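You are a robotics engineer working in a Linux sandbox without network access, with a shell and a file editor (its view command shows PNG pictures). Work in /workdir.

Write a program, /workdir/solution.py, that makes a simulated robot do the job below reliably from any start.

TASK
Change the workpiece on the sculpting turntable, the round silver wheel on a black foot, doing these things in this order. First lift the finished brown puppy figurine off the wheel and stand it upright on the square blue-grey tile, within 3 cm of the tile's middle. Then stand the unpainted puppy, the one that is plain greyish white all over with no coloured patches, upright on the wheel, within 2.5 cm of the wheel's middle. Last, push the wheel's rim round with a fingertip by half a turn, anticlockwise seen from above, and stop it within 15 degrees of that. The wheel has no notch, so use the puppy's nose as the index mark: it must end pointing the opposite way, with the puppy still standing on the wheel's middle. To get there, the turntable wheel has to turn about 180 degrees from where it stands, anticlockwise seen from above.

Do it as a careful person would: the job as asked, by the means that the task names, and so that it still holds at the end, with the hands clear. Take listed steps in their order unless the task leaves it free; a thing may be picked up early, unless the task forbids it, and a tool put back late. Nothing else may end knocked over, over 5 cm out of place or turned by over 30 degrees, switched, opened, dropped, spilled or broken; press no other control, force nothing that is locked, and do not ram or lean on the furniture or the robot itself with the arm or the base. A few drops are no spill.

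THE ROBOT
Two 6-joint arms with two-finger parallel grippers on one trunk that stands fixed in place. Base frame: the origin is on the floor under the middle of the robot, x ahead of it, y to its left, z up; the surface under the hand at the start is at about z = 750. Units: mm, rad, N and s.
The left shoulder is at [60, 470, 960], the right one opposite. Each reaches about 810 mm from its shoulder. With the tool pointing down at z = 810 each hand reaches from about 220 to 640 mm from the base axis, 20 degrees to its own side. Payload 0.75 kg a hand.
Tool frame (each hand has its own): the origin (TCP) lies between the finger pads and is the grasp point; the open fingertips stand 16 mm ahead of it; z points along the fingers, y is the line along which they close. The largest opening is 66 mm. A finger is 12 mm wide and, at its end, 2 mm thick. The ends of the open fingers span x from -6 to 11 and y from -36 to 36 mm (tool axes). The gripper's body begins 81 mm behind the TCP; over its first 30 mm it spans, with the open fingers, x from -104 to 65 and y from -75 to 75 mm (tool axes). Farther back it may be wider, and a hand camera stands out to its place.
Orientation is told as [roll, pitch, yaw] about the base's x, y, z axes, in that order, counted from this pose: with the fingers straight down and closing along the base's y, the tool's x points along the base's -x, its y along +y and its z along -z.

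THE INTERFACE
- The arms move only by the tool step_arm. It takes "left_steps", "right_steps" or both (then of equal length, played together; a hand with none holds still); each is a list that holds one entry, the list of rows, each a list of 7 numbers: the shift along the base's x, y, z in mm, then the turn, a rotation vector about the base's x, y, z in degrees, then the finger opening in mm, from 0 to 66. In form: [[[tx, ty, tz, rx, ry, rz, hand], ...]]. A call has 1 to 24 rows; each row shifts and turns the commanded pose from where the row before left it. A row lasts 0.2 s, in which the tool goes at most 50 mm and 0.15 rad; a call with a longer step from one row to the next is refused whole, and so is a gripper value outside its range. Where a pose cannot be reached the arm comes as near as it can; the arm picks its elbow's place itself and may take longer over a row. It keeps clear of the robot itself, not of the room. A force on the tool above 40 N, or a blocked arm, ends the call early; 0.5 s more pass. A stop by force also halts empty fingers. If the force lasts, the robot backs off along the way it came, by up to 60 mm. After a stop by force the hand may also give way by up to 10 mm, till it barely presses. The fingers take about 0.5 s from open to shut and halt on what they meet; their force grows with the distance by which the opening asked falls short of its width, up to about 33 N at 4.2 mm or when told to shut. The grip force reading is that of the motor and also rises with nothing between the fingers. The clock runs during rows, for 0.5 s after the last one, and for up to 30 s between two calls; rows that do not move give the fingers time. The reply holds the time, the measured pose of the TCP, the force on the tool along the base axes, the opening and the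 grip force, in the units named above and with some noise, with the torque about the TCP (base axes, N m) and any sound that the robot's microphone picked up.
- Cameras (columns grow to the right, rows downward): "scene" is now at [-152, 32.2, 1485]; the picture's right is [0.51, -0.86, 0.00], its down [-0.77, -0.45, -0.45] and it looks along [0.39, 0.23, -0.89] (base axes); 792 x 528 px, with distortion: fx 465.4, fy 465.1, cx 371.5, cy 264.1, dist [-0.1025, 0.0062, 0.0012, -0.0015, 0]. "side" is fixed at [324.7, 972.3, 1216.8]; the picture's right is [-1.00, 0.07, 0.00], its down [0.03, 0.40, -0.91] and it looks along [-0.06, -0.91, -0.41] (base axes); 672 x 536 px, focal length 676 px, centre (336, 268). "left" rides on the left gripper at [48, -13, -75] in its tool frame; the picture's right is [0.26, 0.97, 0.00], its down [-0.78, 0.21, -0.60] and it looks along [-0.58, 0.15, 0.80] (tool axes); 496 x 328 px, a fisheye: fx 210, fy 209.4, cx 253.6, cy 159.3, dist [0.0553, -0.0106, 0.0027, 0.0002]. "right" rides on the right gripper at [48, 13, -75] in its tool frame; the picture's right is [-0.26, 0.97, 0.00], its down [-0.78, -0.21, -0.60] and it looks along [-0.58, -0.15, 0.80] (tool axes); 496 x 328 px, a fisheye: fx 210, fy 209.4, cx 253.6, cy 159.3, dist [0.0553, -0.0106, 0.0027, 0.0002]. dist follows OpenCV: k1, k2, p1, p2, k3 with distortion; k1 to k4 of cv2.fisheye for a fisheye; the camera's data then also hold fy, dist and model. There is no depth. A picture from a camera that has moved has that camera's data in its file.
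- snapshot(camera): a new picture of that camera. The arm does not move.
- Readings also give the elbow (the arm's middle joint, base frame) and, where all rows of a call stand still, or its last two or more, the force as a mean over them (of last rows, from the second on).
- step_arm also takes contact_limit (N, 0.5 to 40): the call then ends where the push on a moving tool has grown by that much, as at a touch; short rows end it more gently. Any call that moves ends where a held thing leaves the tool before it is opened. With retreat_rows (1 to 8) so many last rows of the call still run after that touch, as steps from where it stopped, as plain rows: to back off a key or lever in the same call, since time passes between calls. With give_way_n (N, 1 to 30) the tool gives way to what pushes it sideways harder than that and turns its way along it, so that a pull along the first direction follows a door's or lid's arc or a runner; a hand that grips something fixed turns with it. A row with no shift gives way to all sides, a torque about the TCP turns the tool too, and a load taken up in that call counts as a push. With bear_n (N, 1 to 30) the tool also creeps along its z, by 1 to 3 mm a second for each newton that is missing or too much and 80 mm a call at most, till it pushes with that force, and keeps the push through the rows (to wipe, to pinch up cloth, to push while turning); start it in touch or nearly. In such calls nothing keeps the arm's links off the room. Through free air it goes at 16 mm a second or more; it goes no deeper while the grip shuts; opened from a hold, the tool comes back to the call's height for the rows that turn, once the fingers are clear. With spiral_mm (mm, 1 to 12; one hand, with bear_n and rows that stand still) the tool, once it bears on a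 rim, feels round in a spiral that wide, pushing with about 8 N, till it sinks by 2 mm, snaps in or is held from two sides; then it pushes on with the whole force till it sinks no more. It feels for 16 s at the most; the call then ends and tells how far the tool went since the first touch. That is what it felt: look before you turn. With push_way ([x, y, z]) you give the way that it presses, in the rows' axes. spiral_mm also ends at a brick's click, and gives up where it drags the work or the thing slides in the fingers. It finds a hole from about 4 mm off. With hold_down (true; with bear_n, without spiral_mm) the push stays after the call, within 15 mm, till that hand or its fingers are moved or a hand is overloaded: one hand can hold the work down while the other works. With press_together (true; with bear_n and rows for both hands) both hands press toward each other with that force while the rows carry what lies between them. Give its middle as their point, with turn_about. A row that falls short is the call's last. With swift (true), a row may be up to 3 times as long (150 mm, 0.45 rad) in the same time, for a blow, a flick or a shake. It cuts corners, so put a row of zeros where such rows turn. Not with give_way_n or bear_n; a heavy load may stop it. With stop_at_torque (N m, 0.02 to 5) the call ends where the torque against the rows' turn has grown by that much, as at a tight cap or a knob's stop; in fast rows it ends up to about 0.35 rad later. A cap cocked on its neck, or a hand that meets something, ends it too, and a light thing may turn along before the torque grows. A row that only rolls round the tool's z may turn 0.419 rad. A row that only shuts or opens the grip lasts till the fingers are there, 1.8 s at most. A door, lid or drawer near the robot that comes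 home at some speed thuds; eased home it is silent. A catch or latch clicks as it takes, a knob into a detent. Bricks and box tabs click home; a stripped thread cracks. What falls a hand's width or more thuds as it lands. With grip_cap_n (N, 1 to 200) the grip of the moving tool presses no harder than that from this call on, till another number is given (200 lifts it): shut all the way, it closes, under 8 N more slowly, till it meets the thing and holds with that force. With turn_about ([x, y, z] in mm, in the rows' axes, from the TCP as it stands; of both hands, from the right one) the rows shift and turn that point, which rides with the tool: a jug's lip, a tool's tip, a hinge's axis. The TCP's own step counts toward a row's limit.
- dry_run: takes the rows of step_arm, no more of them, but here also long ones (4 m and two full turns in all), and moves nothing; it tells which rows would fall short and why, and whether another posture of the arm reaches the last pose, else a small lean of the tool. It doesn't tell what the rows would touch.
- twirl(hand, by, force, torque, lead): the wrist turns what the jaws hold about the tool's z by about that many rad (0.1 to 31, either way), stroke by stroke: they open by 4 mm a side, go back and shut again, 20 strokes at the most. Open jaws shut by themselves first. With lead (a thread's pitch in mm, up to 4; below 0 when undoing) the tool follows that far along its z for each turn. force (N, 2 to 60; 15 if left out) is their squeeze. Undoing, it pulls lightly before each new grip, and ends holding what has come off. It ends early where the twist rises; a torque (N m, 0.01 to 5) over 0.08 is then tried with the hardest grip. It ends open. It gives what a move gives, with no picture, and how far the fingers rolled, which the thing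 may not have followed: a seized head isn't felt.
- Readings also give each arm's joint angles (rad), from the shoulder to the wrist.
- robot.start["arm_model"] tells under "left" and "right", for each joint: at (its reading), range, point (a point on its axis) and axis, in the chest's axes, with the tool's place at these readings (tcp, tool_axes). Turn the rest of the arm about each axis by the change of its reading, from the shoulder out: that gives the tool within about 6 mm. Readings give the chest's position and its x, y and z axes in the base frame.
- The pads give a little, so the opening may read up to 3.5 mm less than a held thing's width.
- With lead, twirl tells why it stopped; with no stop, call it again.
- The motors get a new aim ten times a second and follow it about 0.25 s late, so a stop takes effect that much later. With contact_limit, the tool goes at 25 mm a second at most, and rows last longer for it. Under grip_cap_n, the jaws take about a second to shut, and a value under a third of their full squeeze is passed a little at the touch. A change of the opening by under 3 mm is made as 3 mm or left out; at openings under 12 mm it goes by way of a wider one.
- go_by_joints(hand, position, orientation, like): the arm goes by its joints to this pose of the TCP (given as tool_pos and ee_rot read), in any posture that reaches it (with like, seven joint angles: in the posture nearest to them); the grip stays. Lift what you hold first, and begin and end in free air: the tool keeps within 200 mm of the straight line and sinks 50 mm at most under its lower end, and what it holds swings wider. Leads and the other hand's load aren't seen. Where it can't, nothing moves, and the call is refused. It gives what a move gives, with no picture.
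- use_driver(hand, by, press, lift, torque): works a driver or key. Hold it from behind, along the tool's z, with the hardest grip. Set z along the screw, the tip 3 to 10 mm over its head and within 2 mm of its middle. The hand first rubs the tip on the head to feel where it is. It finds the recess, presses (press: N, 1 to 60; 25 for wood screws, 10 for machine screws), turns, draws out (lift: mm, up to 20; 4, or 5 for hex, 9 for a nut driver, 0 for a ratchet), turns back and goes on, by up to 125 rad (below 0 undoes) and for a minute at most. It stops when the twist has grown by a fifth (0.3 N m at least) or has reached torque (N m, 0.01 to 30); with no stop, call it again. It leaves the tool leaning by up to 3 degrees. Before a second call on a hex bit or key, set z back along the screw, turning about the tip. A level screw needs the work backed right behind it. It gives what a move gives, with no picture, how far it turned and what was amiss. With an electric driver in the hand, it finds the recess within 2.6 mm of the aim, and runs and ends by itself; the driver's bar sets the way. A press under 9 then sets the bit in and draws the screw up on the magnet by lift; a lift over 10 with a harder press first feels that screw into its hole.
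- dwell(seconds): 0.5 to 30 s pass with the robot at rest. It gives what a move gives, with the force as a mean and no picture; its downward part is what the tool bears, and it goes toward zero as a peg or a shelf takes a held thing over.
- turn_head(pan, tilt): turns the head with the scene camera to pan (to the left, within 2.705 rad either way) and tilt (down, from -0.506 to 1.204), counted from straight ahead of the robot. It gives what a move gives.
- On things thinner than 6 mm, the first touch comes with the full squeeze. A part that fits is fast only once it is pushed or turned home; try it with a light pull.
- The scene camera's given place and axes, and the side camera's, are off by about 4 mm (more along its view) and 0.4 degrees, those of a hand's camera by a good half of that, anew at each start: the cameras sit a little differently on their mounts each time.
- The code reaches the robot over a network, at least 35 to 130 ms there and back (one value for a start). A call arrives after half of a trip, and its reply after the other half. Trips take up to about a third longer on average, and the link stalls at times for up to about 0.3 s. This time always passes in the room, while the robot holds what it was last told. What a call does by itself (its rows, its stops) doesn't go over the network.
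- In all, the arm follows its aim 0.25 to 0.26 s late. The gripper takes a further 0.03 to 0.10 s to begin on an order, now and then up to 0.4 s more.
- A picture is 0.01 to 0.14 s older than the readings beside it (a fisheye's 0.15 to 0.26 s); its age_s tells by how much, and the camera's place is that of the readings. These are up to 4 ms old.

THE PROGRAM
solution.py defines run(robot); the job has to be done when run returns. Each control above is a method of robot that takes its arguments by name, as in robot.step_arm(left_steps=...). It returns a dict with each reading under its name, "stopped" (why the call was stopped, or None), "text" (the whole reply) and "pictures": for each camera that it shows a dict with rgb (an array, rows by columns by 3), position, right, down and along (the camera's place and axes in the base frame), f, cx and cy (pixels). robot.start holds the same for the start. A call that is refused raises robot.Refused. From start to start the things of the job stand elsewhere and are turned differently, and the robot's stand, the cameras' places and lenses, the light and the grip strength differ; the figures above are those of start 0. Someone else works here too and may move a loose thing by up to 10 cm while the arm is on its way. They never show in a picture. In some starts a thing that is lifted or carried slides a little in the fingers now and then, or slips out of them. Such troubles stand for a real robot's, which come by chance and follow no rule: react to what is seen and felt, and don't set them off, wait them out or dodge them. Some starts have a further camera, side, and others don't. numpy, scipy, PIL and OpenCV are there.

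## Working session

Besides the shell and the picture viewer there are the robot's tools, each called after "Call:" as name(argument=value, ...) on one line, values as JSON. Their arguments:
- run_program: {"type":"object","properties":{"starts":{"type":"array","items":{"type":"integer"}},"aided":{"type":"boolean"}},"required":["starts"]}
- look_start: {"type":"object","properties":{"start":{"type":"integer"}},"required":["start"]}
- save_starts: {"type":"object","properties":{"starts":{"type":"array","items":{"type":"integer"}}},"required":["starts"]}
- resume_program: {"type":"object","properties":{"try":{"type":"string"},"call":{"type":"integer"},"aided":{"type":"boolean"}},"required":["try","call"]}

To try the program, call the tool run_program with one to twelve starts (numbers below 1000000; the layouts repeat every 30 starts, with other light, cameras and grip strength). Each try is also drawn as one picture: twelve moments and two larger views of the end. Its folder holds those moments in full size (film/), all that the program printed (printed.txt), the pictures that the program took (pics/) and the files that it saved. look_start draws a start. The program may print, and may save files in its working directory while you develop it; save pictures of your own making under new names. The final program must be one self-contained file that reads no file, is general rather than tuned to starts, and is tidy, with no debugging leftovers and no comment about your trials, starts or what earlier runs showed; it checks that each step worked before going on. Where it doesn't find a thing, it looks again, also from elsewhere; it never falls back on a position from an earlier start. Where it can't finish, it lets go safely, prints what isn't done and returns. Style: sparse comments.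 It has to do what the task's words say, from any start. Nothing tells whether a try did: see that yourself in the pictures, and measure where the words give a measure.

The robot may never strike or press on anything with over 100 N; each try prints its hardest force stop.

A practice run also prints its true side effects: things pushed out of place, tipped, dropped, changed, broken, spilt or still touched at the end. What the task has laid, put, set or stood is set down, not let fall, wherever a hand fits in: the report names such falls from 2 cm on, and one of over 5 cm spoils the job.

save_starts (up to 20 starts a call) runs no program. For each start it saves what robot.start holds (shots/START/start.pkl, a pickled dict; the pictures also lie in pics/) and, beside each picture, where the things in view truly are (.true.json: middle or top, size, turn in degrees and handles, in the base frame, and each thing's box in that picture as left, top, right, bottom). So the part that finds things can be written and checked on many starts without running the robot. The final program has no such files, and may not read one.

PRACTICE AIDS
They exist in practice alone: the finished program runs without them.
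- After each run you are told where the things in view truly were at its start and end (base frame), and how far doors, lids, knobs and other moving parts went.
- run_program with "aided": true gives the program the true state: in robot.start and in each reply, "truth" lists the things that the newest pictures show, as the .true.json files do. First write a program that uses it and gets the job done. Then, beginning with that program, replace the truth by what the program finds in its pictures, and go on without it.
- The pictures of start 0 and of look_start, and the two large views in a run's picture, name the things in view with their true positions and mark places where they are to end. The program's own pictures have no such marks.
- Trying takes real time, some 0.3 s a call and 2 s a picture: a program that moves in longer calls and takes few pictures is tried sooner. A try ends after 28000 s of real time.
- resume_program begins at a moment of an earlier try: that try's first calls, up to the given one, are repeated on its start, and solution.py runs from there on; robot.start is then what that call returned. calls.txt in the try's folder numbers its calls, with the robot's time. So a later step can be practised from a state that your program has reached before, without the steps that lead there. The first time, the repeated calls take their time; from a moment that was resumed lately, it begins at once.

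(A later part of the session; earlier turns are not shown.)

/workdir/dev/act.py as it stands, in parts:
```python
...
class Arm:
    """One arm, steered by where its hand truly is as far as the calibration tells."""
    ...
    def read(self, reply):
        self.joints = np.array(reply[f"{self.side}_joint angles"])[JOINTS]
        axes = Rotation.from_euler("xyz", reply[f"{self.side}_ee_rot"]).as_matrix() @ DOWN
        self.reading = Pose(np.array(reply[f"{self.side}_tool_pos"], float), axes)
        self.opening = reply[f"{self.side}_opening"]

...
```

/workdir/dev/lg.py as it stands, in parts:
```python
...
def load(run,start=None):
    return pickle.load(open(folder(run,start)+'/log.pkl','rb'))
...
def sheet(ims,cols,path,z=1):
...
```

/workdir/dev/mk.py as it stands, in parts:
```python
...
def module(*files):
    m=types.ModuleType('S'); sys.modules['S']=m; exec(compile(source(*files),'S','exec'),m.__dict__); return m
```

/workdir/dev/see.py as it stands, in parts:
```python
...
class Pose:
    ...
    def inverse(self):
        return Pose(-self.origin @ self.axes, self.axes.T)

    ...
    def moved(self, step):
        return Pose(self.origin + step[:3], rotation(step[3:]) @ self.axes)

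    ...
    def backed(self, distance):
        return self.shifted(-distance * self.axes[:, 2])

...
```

```bash
cd /workdir/runs; grep -h -E "touch|stroke" 007_start*/printed.txt | awk '{print}' | cut -c1-200 | grep -B1 stroke | grep touch | sed 's/Fz.*//' | awk '{print $4, $(NF)}' | tr '\n' ';'; echo; cat 007_start7/printed.txt | cut -c1-220 | head -32
```

```text
13.0 7.9];12.6 6.2];13.7 9.9];14.0 9.6];12.1 8.4];13.4 6.8];13.4 7.3];13.4 7.3];13.9 6.9];12.7 9.9];13.5 9.8];12.8 8.6];13.0 9.3];13.6 11.9];13.8 11.8];14.8 9.2];13.2 6.3];13.0 ];14.1 11.4];12.5 8.8];12.6 9.3];12.4 10.3];13.2 10.4];13.6 9.8];12.8 12.7];12.6 12.2];11.7 11.3];
[5] survey wheel err [ 2.  -0.5  0. ] tile err [ 6. -2.  0.] spin 0.0 
      brown puppy true [368.0, 50.0, 817.0] tilt 0 err [ 3.6 -1.7 -0.4] dh 0.2 mytilt 0.0 
      unpainted puppy true [289.0, -174.0, 776.0] tilt 0 err [ 2.3 -1.9 -0.4] dh 1.5 mytilt 0.0
[5] plan left [371.1  48.3 824.9] yaw -89 lean 0 54
[23] cal left 7 [-0.2 -0.3  0.   2.  -1.7  2.4 -2.7  0.2 -0.3 -0.2  0.1 -0. ] 1.7 wheel err [ 3.6 -3.4  0. ] tile err [ 6. -2.  0.] spin 0.0
[27] watch b m 0.91 true [364.0, 19.0, 817.0] tilt 0 err [ 3.2 -2.2 -0.4] dh 0.5 mytilt 0.0
[27] plan left [366.7  16.2 824.9] yaw -87 lean 10 54
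[29] watch b m 0.89 true [364.0, 19.0, 817.0] tilt 0 err [ 2.8 -3.9 -0.4] dh 0.5 mytilt 0.0
[31] watch b m 0.91 true [364.0, 19.0, 817.0] tilt 0 err [ 3.  -2.4 -0.4] dh 0.6 mytilt 0.0
[37] hold b m 0.41 open 23.8 chg [0. 0. 0. 0. 0. 0.] true [358.0, 22.0, 864.0] tilt 6 err [ 4.6 -0.9 -1.6] dh -5.9 mytilt 2.4
[40] hold b m 0.75 open 23.8 chg [-3.  -0.4  1.4  3.   0.4 -7.2] true [303.0, 286.0, 854.0] tilt 4 err [ 5.2 -5.1 -2.8] dh 0.6 mytilt 4.6
[40] goal True wheel err [ 3.6 -3.4  0. ] tile err [ 4. -4.  0.] spin -10.3
[43] hold b m 0.65 open 23.8 chg [ 1.3 -1.8 -4.4  1.2 -1.4  2.9] true [296.0, 274.0, 805.0] tilt 1 err [ 4.8 -3.   0.9] dh -2.5 mytilt 1.3
[52] touch gap 11.1 lag0 3.0 dz [ 1.7  3.2  5.   6.9  9.2 10.1 10.2] Fz [ 5.1  5.3  5.6  5.3  5.3  9.3 11.8]
[56] goal True wheel err [ 3.6 -3.4  0. ] tile err [ 4. -4.  0.] spin -10.3
[56] watch b m 0.82 true [303.0, 269.0, 782.0] tilt 0 err [ 6.5 -5.2 -0.4] dh 0.1 mytilt 0.0
[56] plan right [ 290.2 -175.6  784.1] yaw 137 lean 20 54
[88] cal right 7 [-1.7 -0.  -0.5  2.1  1.9 -0.  -0.6 -2.1 -1.2 -0.3 -0.2  0. ] 1.5 wheel err [ 1.7 -1.2  0. ] tile err [ 4. -4.  0.] spin -10.3
[92] watch u m 0.73 true [289.0, -174.0, 776.0] tilt 0 err [ 2.1 -3.  -0.4] dh 0.5 mytilt 0.0
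[92] plan right [ 290.  -176.6  784.1] yaw 136 lean 20 54
[95] watch u m 0.69 true [289.0, -174.0, 776.0] tilt 0 err [ 2.6 -1.  -0.4] dh -0.3 mytilt 0.0
[97] watch u m 0.38 true [289.0, -174.0, 776.0] tilt 0 err [ 4.9 -3.3 -0.4] dh -0.1 mytilt 0.0
[105] hold u m 0.62 open 25.1 chg [-3.9 -2.4  2.8 -1.4 -2.2 -0.8] true [287.0, -175.0, 851.0] tilt 3 err [ 1.4 -0.4 -1.6] dh 3.6 mytilt 3.7
[112] hold u m 0.57 open 25.1 chg [ 1.7  1.  -1.3  0.1  0.1  1.8] true [356.0, 44.0, 849.0] tilt 2 err [ 4.  -2.8 -0.4] dh 1.7 mytilt 0.5
[112] goal True wheel err [ 4.3 -3.2  0.6] tile err [ 4. -4.  0.] spin -10.3
[115] hold u m 0.54 open 25.1 chg [-0.   0.3  1.2  0.1  0.2 -1.6] true [370.0, 51.0, 840.0] tilt 2 err [ 4.1 -3.1 -1.4] dh 2.9 mytilt 0.6
[127] touch gap 13.5 lag0 4.4 dz [ 2.3  4.5  5.9  7.7 11.2 12.  14.3 15.5 15.5 15.4] Fz [4.6 5.  5.1 4.6 3.7 5.2 5.7 6.4 7.3 8.3]
[131] goal True wheel err [ 3.6 -1.4  5.4] tile err [ 4. -4.  0.] spin -1.4
[131] watch u m 0.29 true [371.0, 51.0, 817.0] tilt 0 err [ 3.2 -2.2  5. ] dh 0.4 mytilt 0.0
[138] goal True wheel err [ 3.2 -3.6 -0.2] tile err [ 4. -4.  0.] spin -1.4
[138] watch u m 0.70 true [371.0, 51.0, 817.0] tilt 0 err [ 3.1 -4.2 -0.6] dh -1.0 mytilt 0.0
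[151] touch gap 14.1 lag0 3.8 dz [ 1.8  4.5  7.4  8.9 10.4 11.3 11.3 11.4] Fz [ 4.5  5.5  4.7  5.4  6.8  7.8  8.3 10.1]
```

```bash
cd /workdir/runs; cat 007_start1/printed.txt | cut -c1-220 | sed -n 12,50p
```

```text
[55] goal True wheel err [-1.  -2.6  0. ] tile err [ 5. -3.  0.] spin 0.2
[58] hold b m 0.86 open 24.3 chg [-0.  -0.1  0.1  0.  -0.   0.2] true [383.0, 121.0, 802.0] tilt 3 err [ 3.8 -3.9  1.5] dh 0.3 mytilt 0.2
[68] touch gap 14.6 lag0 -0.9 dz [-0.3  0.4  2.9  9.   9.4 11.5 12.7 12.7 12.8] Fz [5.2 5.1 3.9 3.4 5.5 5.1 6.1 7.6 8.1]
[72] goal True wheel err [-1.  -2.6  0. ] tile err [ 6. -2.  0.] spin 0.2
[72] watch b m 0.81 true [383.0, 123.0, 782.0] tilt 0 err [ 7.2 -0.6 -0.4] dh -1.4 mytilt 0.0
[72] plan right [ 298.2 -184.2  783.9] yaw -20 lean 0 54
[78] watch u m 0.70 true [298.0, -178.0, 776.0] tilt 0 err [-4.5 -0.7 -0.4] dh -0.9 mytilt 0.0
[78] plan right [ 293.3 -179.2  783.9] yaw -19 lean 0 54
[80] watch u m 0.70 true [298.0, -178.0, 776.0] tilt 0 err [-4.5 -0.6 -0.4] dh -1.3 mytilt 0.0
[82] watch u m 0.59 true [298.0, -178.0, 776.0] tilt 0 err [-5.9  0.2 -0.4] dh -0.8 mytilt 0.0
[86] hold u m 0.21 open 23.5 chg [0. 0. 0. 0. 0. 0.] true [295.0, -184.0, 853.0] tilt 8 err [-9.8  0.6 -3.6] dh -8.1 mytilt 2.0
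[92] hold u m 0.32 open 23.5 chg [0. 0. 0. 0. 0. 0.] true [425.0, -45.0, 853.0] tilt 6 err [-7.1 -7.4 -2.3] dh -8.3 mytilt 0.2
[92] goal True wheel err [ 0.1 -4.3  3. ] tile err [ 6. -2.  0.] spin 0.2
[98] hold u m 0.26 open 23.5 chg [0. 0. 0. 0. 0. 0.] true [428.0, -47.0, 848.0] tilt 5 err [-7.6 -7.2 -1.7] dh -8.1 mytilt 0.4
[110] touch gap 14.1 lag0 4.3 dz [ 0.4  2.3  3.8  8.6  9.1 10.5 12.8 16.4 17.2 17.8] Fz [4.9 5.1 6.3 3.7 5.3 5.  5.1 3.4 4.8 6.6]
[114] goal True wheel err [ 0.3 -4.   3.1] tile err [ 6. -2.  0.] spin -8.3
[114] watch u m 0.61 true [432.0, -49.0, 817.0] tilt 0 err [-0.  -3.9  2.7] dh -1.1 mytilt 0.0
[119] goal True wheel err [-0.2 -3.2  0.5] tile err [ 6. -2.  0.] spin -8.3
[119] watch u m 0.64 true [404.0, -38.0, 817.0] tilt 0 err [-0.3 -3.2  0.1] dh 0.2 mytilt 0.0
[131] touch gap 14.0 lag0 7.3 dz [1.5 4.2 6.7 9.3 9.7 9.6 9.6] Fz [6.3 5.4 5.2 5.4 7.  8.9 9.6]
[134] stroke 64.0
[141] goal True wheel err [ 0.8 -4.5  1.1] tile err [ 6. -2.  0.] spin 52.2
[141] watch u m 0.68 true [401.0, -58.0, 817.0] tilt 0 err [-0.1 -4.4  0.7] dh -0.7 mytilt 0.0
[155] touch gap 12.1 lag0 5.8 dz [0.8 2.9 6.  7.1 8.4 8.5 8.2 8.4] Fz [ 6.   5.2  4.4  5.8  7.5  8.   9.8 11.5]
[158] stroke 64.4
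[162] goal True wheel err [ 0.3 -4.  -1.8] tile err [ 6. -2.  0.] spin 113.0
[162] watch u m 0.73 true [417.0, -70.0, 817.0] tilt 0 err [-1.3 -5.6 -2.2] dh 0.8 mytilt 0.0
[176] touch gap 13.4 lag0 8.0 dz [2.5 3.5 6.4 6.6 6.6 6.8 6.8 6.8 6.8] Fz [ 5.3  5.2  5.   7.6  9.4  9.5 10.1 13.5 14.8]
[179] stroke 62.3
[186] goal True wheel err [ 1.  -4.8  0.8] tile err [ 6. -2.  0.] spin 171.2
[186] watch u m 0.63 true [435.0, -64.0, 817.0] tilt 0 err [-0.3 -5.   0.4] dh -1.4 mytilt 0.0
[188] cpu 26
```

```bash
cd /workdir/dev; cat > fr.py <<'E'
import sys,lg,mk,numpy as np,pickle
S=mk.module('see.py','act.py')
np.set_printoptions(precision=2,suppress=True,linewidth=220)
class R: pass
def series(run,start,side):
    st,L=lg.load(run,start); r=R(); r.start=st
    a=S.Arm(r,side); aim=a.reading; out=[]
    for i,(n,_,k,rep) in enumerate(L):
        if side+'_steps' not in k: continue
        for row in k[side+'_steps'][0]: aim=aim.moved(np.array(row[:6]))
        a.read(rep)
        if rep['stopped'] or 'out of reach' in rep['text']: break
        out.append((i+1,a.inverse(aim),a.inverse(a.reading),a.joints.copy(),aim,a.reading,np.array(rep[side+'_contact_force'])))
    return a,out
if __name__=='__main__':
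    a,o=series(7,int(sys.argv[1]),sys.argv[2])
    for j in range(1,len(o)):
        i,qc,q,qr,aim,rd,F=o[j]
        print(i,'dcmd',np.degrees(qc-o[j-1][1]),'dq',np.degrees(q-o[j-1][2]),'e',np.degrees(qc-q),'lag',rd.origin-aim.origin)
E
python fr.py 4 right | head -62
```

```text
3 dcmd [ 81.84   0.72   1.4   -0.82  -2.95 -81.32] dq [ 82.36  -1.27   2.68  -1.81  -2.18 -81.11] e [-0.17  1.42 -0.26 -0.03 -0.68 -0.07] lag [-5.71 -0.03  5.49]
61 dcmd [-38.22  26.49 -23.44   0.42 -18.46  70.9 ] dq [-38.23  27.18 -23.06  -0.15 -18.69  70.95] e [-0.15  0.73 -0.64  0.55 -0.44 -0.13] lag [-3.58 -3.16  1.69]
62 dcmd [  6.81  12.27 -15.69   4.74   0.14   7.73] dq [  6.72  12.17 -15.32   4.35  -0.48   7.86] e [-0.06  0.82 -1.01  0.93  0.18 -0.26] lag [-4.98 -1.58  1.45]
63 dcmd [-16.2   -0.17   2.21  -8.96  -2.23  27.49] dq [-15.77  -0.05   1.78  -8.75  -1.31  27.  ] e [-0.49  0.7  -0.58  0.72 -0.75  0.23] lag [-1.66 -4.15  2.19]
65 dcmd [ 15.14   0.77   4.63  21.51  -4.73 -59.23] dq [ 14.58   0.53   4.47  21.66  -5.62 -58.27] e [ 0.07  0.94 -0.42  0.56  0.15 -0.73] lag [-2.8   0.82  5.95]
66 dcmd [-24.31   7.5   -8.73  -4.39  -0.67  12.48] dq [-24.26   7.61  -7.98  -3.84  -1.22  12.08] e [ 0.02  0.83 -1.17  0.01  0.69 -0.33] lag [-0.99 -2.49  1.85]
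68 dcmd [ 0.   -1.45 -1.62 -0.58  3.    0.87] dq [-0.03 -0.02 -1.11  0.75  2.35  0.17] e [ 0.05 -0.6  -1.68 -1.33  1.34  0.37] lag [ -1.69  -5.29 -13.97]
69 dcmd [ 19.37   0.11  -0.09  10.51   9.01 -34.87] dq [ 19.53  -1.59  -0.08   9.34   9.56 -34.31] e [-0.11  1.09 -1.68 -0.16  0.8  -0.19] lag [-2.58 -3.59  1.18]
70 dcmd [-21.58  19.05 -31.79  -0.99  14.42  -1.79] dq [-21.94  18.8  -30.9   -0.09  13.54  -1.6 ] e [ 0.24  1.35 -2.58 -1.06  1.68 -0.37] lag [-0.86 -4.45  1.38]
72 dcmd [ 25.75 -14.32  20.29 -22.17  -5.3   61.57] dq [ 26.17 -13.89  19.17 -23.88  -4.15  61.24] e [-0.18  0.92 -1.45  0.64  0.53 -0.05] lag [-3.65 -2.77  0.92]
73 dcmd [-14.38   0.66   0.77  -2.49  -0.98  18.39] dq [-14.07   0.56   0.89  -2.62  -0.46  18.26] e [-0.5   1.03 -1.57  0.77  0.    0.08] lag [-1.93 -5.53  1.16]
75 dcmd [ 18.37  10.22 -17.45 -17.36  -0.41  36.39] dq [ 18.18  11.56 -19.43 -17.77   0.53  36.12] e [-0.31 -0.31  0.41  1.18 -0.93  0.35] lag [-2.61 -2.55 -0.34]
76 dcmd [-6.91  2.35 -1.82 -5.31 14.91 39.73] dq [-6.91  2.55 -2.41 -4.97 15.36 38.85] e [-0.31 -0.52  1.    0.84 -1.39  1.24] lag [-1.15 -2.4   1.39]
78 dcmd [  6.62 -18.15  30.63  18.46 -35.45 -76.09] dq [  6.88 -16.93  31.48  16.57 -36.49 -73.86] e [-0.57 -1.73  0.16  2.73 -0.35 -1.  ] lag [ -3.59  -3.16 -15.87]
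79 dcmd [ -8.55  -0.88   1.99 -16.24   6.21  45.94] dq [ -8.61  -1.13   2.2  -14.43   6.62  44.3 ] e [-0.51 -1.49 -0.06  0.93 -0.75  0.64] lag [ -2.14  -4.83 -14.17]
81 dcmd [  9.95  -9.73  19.64  46.41 -23.74 -97.76] dq [  9.61 -10.17  19.8   43.93 -24.85 -94.55] e [-0.17 -1.05 -0.22  3.41  0.35 -2.57] lag [ -5.19  -0.79 -12.22]
82 dcmd [-19.35  -1.24   4.76 -41.46  -7.31  64.77] dq [-19.08  -2.05   5.07 -37.9   -6.4   61.69] e [-0.44 -0.24 -0.52 -0.15 -0.55  0.52] lag [-1.72 -4.53 -6.51]
84 dcmd [  3.68 -16.94  13.67  15.46  34.11  -5.03] dq [  4.23 -16.63  12.83  14.08  34.23  -5.08] e [-0.99 -0.54  0.32  1.23 -0.67  0.57] lag [ 0.93 -1.63 -1.72]
85 dcmd [  6.06   6.03   4.39   1.29 -11.48  -2.73] dq [  5.59   3.9    4.44   1.09 -10.48  -2.11] e [-0.52  1.59  0.26  1.43 -1.67 -0.04] lag [-1.76 -0.51 10.44]
86 dcmd [ 0.48  2.34 -0.34 -0.01 -1.07 -0.45] dq [ 0.3   2.25  0.15  0.15 -1.5   0.19] e [-0.34  1.68 -0.23  1.27 -1.24 -0.68] lag [-3.   -1.15  9.1 ]
88 dcmd [ 1.05  3.65  2.01 -0.31 -5.68 -1.82] dq [ 1.2   3.51  1.92 -0.57 -5.49 -1.53] e [-0.5   1.82 -0.14  1.52 -1.43 -0.98] lag [-2.01 -0.81 10.26]
89 dcmd [-0.14  0.09  0.24  0.23 -0.32 -0.28] dq [-0.03  0.09  0.33  0.35 -0.56 -0.68] e [-0.61  1.82 -0.22  1.41 -1.2  -0.58] lag [-1.25 -1.22  9.93]
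91 dcmd [-0.46  6.04 -0.2  -0.53 -5.66  1.58] dq [-0.31  5.87  0.12 -0.46 -5.44  1.24] e [-0.75  1.98 -0.54  1.34 -1.42 -0.23] lag [-1.24 -3.45 10.02]
92 dcmd [-0.15  0.13 -0.08 -0.18 -0.4   0.46] dq [-0.13  0.27 -0.02 -0.54 -0.64  0.89] e [-0.78  1.84 -0.61  1.7  -1.18 -0.65] lag [-1.7  -3.2   9.03]
94 dcmd [0. 0. 0. 0. 0. 0.] dq [-0.21  0.23 -0.07 -0.08 -0.27  0.06] e [-0.56  1.61 -0.54  1.78 -0.91 -0.72] lag [-2.1  -1.7   7.93]
95 dcmd [  0.   -12.77  -3.29   0.79  16.05  -1.01] dq [  0.12 -11.1   -2.67   0.82  15.29  -1.46] e [-0.68 -0.07 -1.16  1.76 -0.15 -0.27] lag [-6.3  -6.7  -5.21]
97 dcmd [  3.61  36.97 -63.74  -1.35  26.65 -41.49] dq [  3.04  35.12 -61.93  -0.09  25.06 -41.28] e [-0.11  1.78 -2.98  0.51  1.44 -0.48] lag [-5.19 -3.74  1.91]
98 dcmd [-13.16   1.08  -0.09  -0.71   0.26  17.63] dq [-13.     1.23  -0.61  -0.84   0.86  17.09] e [-0.27  1.63 -2.46  0.64  0.84  0.06] lag [-2.61 -4.72  3.23]
100 dcmd [-0.87  0.58  1.83  0.74 -3.46  1.26] dq [-0.87  0.26  1.78  0.61 -3.51  1.51] e [-0.27  1.94 -2.4   0.76  0.89 -0.2 ] lag [-2.01 -3.82  6.67]
101 dcmd [-0.01  0.36 -0.    0.15  0.08 -0.3 ] dq [-0.04  0.69  0.09  0.22 -0.04 -0.38] e [-0.24  1.61 -2.5   0.7   1.01 -0.12] lag [-2.68 -4.25  2.96]
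102 dcmd [ 0.03 -0.34 -0.08 -0.06  0.1   0.08] dq [-0.04  0.04 -0.08  0.25  0.07 -0.11] e [-0.17  1.24 -2.5   0.4   1.04  0.07] lag [-3.05 -4.99 -0.75]
103 dcmd [ 0.07 -0.37 -0.   -0.3   0.04  0.18] dq [ 0.02 -0.05 -0.43  0.03  0.37 -0.05] e [-0.13  0.92 -2.06  0.07  0.71  0.3 ] lag [-2.61 -5.14 -1.77]
105 dcmd [-0.83 -0.98  3.57  1.67 -5.03  0.5 ] dq [-0.76  0.07  2.97  1.54 -4.48  0.62] e [-0.19 -0.13 -1.46  0.21  0.16  0.18] lag [-3.79 -5.82 -9.02]
106 dcmd [-0.08 -0.91  0.39  0.21 -0.46 -0.26] dq [-0.01 -0.18  0.53  0.32 -0.54  0.01] e [-0.26 -0.86 -1.6   0.1   0.24 -0.09] lag [ -4.65  -7.65 -16.98]
107 dcmd [-0.07 -0.68 -0.22 -0.09  0.11 -0.29] dq [-0.13 -0.91  0.47 -0.12 -0.74 -0.3 ] e [-0.2  -0.63 -2.29  0.12  1.08 -0.08] lag [ -4.84  -7.37 -18.22]
108 dcmd [ 0.    0.14  0.14 -0.   -0.28  0.01] dq [ 0.   -0.02 -0.02  0.    0.04 -0.  ] e [-0.2  -0.47 -2.13  0.12  0.77 -0.07] lag [ -4.84  -7.37 -15.92]
109 dcmd [ 0.    0.14  0.14 -0.   -0.28  0.01] dq [-0.03 -0.02  0.1  -0.09 -0.43  0.08] e [-0.17 -0.31 -2.09  0.2   0.91 -0.15] lag [ -4.44  -6.37 -14.02]
110 dcmd [ 0.    0.14  0.14 -0.   -0.28  0.01] dq [-0.01 -0.01  0.36 -0.01 -0.35  0.02] e [-0.16 -0.16 -2.31  0.21  0.99 -0.16] lag [ -4.84  -6.87 -13.72]
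111 dcmd [ 0.    0.14  0.13 -0.   -0.27  0.01] dq [-0.   -0.02  0.01 -0.04 -0.17  0.03] e [-0.16 -0.   -2.19  0.24  0.88 -0.18] lag [ -4.54  -6.37 -11.52]
112 dcmd [ 0.    0.14  0.13 -0.   -0.27  0.01] dq [-0.02 -0.04  0.06  0.01 -0.14  0.02] e [-0.14  0.18 -2.12  0.23  0.75 -0.19] lag [-4.44 -6.17 -9.42]
113 dcmd [ 0.    0.15  0.13 -0.   -0.27  0.01] dq [ 0.01  0.04 -0.14 -0.09 -0.21  0.04] e [-0.15  0.28 -1.85  0.31  0.68 -0.22] lag [-3.64 -5.07 -7.02]
114 dcmd [ 0.    0.15  0.12 -0.   -0.27  0.01] dq [ 0.04 -0.05  0.35 -0.11 -0.43  0.03] e [-0.19  0.47 -2.08  0.42  0.84 -0.24] lag [-3.64 -5.27 -6.22]
115 dcmd [ 0.    0.15  0.12 -0.   -0.27  0.01] dq [-0.01 -0.    0.26  0.   -0.31  0.02] e [-0.17  0.63 -2.22  0.42  0.88 -0.26] lag [-3.84 -5.47 -5.42]
116 dcmd [ 0.    0.15  0.12 -0.   -0.27  0.01] dq [-0.    0.01  0.08 -0.   -0.09  0.01] e [-0.17  0.77 -2.19  0.42  0.71 -0.26] lag [-3.94 -5.57 -3.92]
117 dcmd [ 0.    0.15  0.11 -0.   -0.27  0.01] dq [-0.02 -0.1   0.14 -0.09 -0.39  0.08] e [-0.15  1.02 -2.21  0.5   0.83 -0.33] lag [-3.54 -4.77 -1.52]
118 dcmd [ 0.    0.15  0.11 -0.   -0.26  0.01] dq [-0.02  0.06  0.08  0.01 -0.25  0.03] e [-0.13  1.11 -2.18  0.49  0.82 -0.35] lag [-3.44 -4.47 -0.42]
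119 dcmd [ 0.    0.16  0.11 -0.   -0.26  0.01] dq [-0.02 -0.05  0.2   0.01 -0.27  0.03] e [-0.1   1.31 -2.27  0.48  0.83 -0.37] lag [-3.54 -4.47  1.08]
120 dcmd [ 0.    0.16  0.1  -0.   -0.26  0.01] dq [ 0.02  0.09 -0.13 -0.1  -0.03 -0.08] e [-0.12  1.38 -2.04  0.58  0.59 -0.28] lag [-3.24 -3.87  2.98]
121 dcmd [ 0.    0.16  0.1  -0.   -0.26  0.01] dq [-0.02  0.05  0.01 -0.03 -0.4   0.05] e [-0.1   1.5  -1.94  0.6   0.74 -0.32] lag [-2.54 -2.87  4.68]
122 dcmd [0. 0. 0. 0. 0. 0.] dq [-0.06 -0.06  0.23 -0.14 -0.24  0.13] e [-0.05  1.56 -2.18  0.74  0.97 -0.46] lag [-3.34 -2.57  4.18]
123 dcmd [-0.13 -6.82 -0.07  0.07  6.9  -0.08] dq [-0.   -4.15 -0.42  0.9   6.97 -0.41] e [-0.17 -1.1  -1.84 -0.09  0.9  -0.13] lag [ -3.76  -6.01 -20.45]
124 dcmd [-0.12 -2.39 -0.27 -0.85  0.29  0.32] dq [-0.24 -2.51 -0.39 -0.83  0.63  0.45] e [-0.05 -0.99 -1.72 -0.11  0.56 -0.26] lag [ -4.41  -5.07 -19.1 ]
126 dcmd [-33.14 -50.89  54.15   3.07   8.76  -5.53] dq [-34.14 -51.69  51.38   3.43   9.19  -5.03] e [ 0.95 -0.19  1.05 -0.48  0.13 -0.76] lag [-1.04  0.94  4.42]
127 dcmd [ 80.9    1.12   1.41  -2.81  -3.18 -80.  ] dq [ 82.1   -0.48   2.72  -3.08  -2.3  -81.06] e [-0.25  1.41 -0.26 -0.21 -0.76  0.3 ] lag [-4.96 -0.81  5.49]
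130 dcmd [-82.84  27.97 -21.48  24.05 -15.15 163.98] dq [-82.92  27.65 -20.89  22.79 -14.4  164.7 ] e [-0.17  1.73 -0.85  1.06 -1.51 -0.42] lag [-1.27 -4.8   7.13]
131 dcmd [ -0.91  14.08 -14.09   9.13  -5.    36.7 ] dq [ -0.6   14.84 -14.55   9.77  -4.24  36.06] e [-0.48  0.97 -0.38  0.42 -2.27  0.22] lag [-0.94 -4.07  5.07]
132 dcmd [ 68.55 -17.4   45.73  -3.     7.11 -73.9 ] dq [ 68.24 -18.21  45.44  -5.09   6.4  -72.1 ] e [-0.16  1.78 -0.1   2.51 -1.56 -1.58] lag [-7.42 -2.41  7.44]
133 dcmd [15.31  7.53 -8.68 -7.66  5.18 -9.87] dq [15.32  7.92 -8.81 -7.59  4.43 -9.94] e [-0.17  1.4   0.04  2.43 -0.8  -1.5 ] lag [-7.36 -1.17  6.23]
134 dcmd [ 0.88  1.15 -1.34  0.27  0.5  -2.33] dq [ 0.9   1.09 -1.18  0.3   0.5  -2.08] e [-0.19  1.46 -0.12  2.39 -0.8  -1.75] lag [-7.84 -1.78  6.35]
136 dcmd [  0.   -10.41  -3.63  -1.42  13.21   4.97] dq [ 0.11 -7.77 -3.61 -2.02 10.78  4.3 ] e [-0.31 -1.18 -0.14  3.    1.63 -1.09] lag [ -7.64  -2.38 -11.06]
137 dcmd [-83.5   -0.02 -13.13  -1.4  -18.76  29.17] dq [-83.76  -0.69 -13.81   2.88 -16.16  27.93] e [-0.05 -0.51  0.54 -1.28 -0.98  0.16] lag [-1.9  -1.99  0.03]
138 dcmd [  1.6  -24.02  15.21 -17.16  16.09 -68.73] dq [  0.74 -24.08  14.3  -17.24  15.37 -67.77] e [ 0.81 -0.46  1.45 -1.2  -0.25 -0.81] lag [-0.84 -0.06  5.22]
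```

```bash
cd /workdir/dev; cat > fr2.py <<'E'
from fr import *
import cv2
starts=[0,1,2,5,6,7,8,9,10]
W,H=230,130
rows=[]
ALL={}
for s in starts:
  for side in ('left','right'):
    a,o=series(7,s,side); ALL[s,side]=[(x[0],x[1],x[2],x[3],x[6]) for x in o]
    if s not in (0,1,6,7): continue
    ims=[]
    for j in range(6):
        im=np.full((H,W,3),255,np.uint8); cv2.line(im,(0,H//2),(W,H//2),(0,0,0)); cv2.rectangle(im,(0,0),(W-1,H-1),(0,0,0))
        for g in (-2,-1,1,2): cv2.line(im,(0,H//2-g*18),(W,H//2-g*18),(220,220,220))
        for k in range(1,len(o)):
            dq=np.degrees(o[k][2]-o[k-1][2])[j]; e=np.degrees(o[k][1]-o[k][2])[j]
            if abs(dq)<0.15: continue
            w=o[k][5].backed(200).origin-a.shoulder
            x=np.hypot(w[0],w[1])/600 if j<3 else 0.5+ (o[k][2][j]-(1.2 if j==4 else 0))/3.2
            cv2.circle(im,(int(x*W),int(H/2-e*18)),2,(255,0,0) if dq>0 else (0,0,255),-1 if abs(dq)>0.6 else 1)
        cv2.putText(im,f'{s}{side[0]} J{j+1}',(3,12),0,.4,(0,0,0)); ims.append(im)
    rows+=ims
pickle.dump(ALL,open('fric.pkl','wb'))
lg.sheet(rows,6,'a.png')
E
python fr2.py
```

```text
(no output)
```

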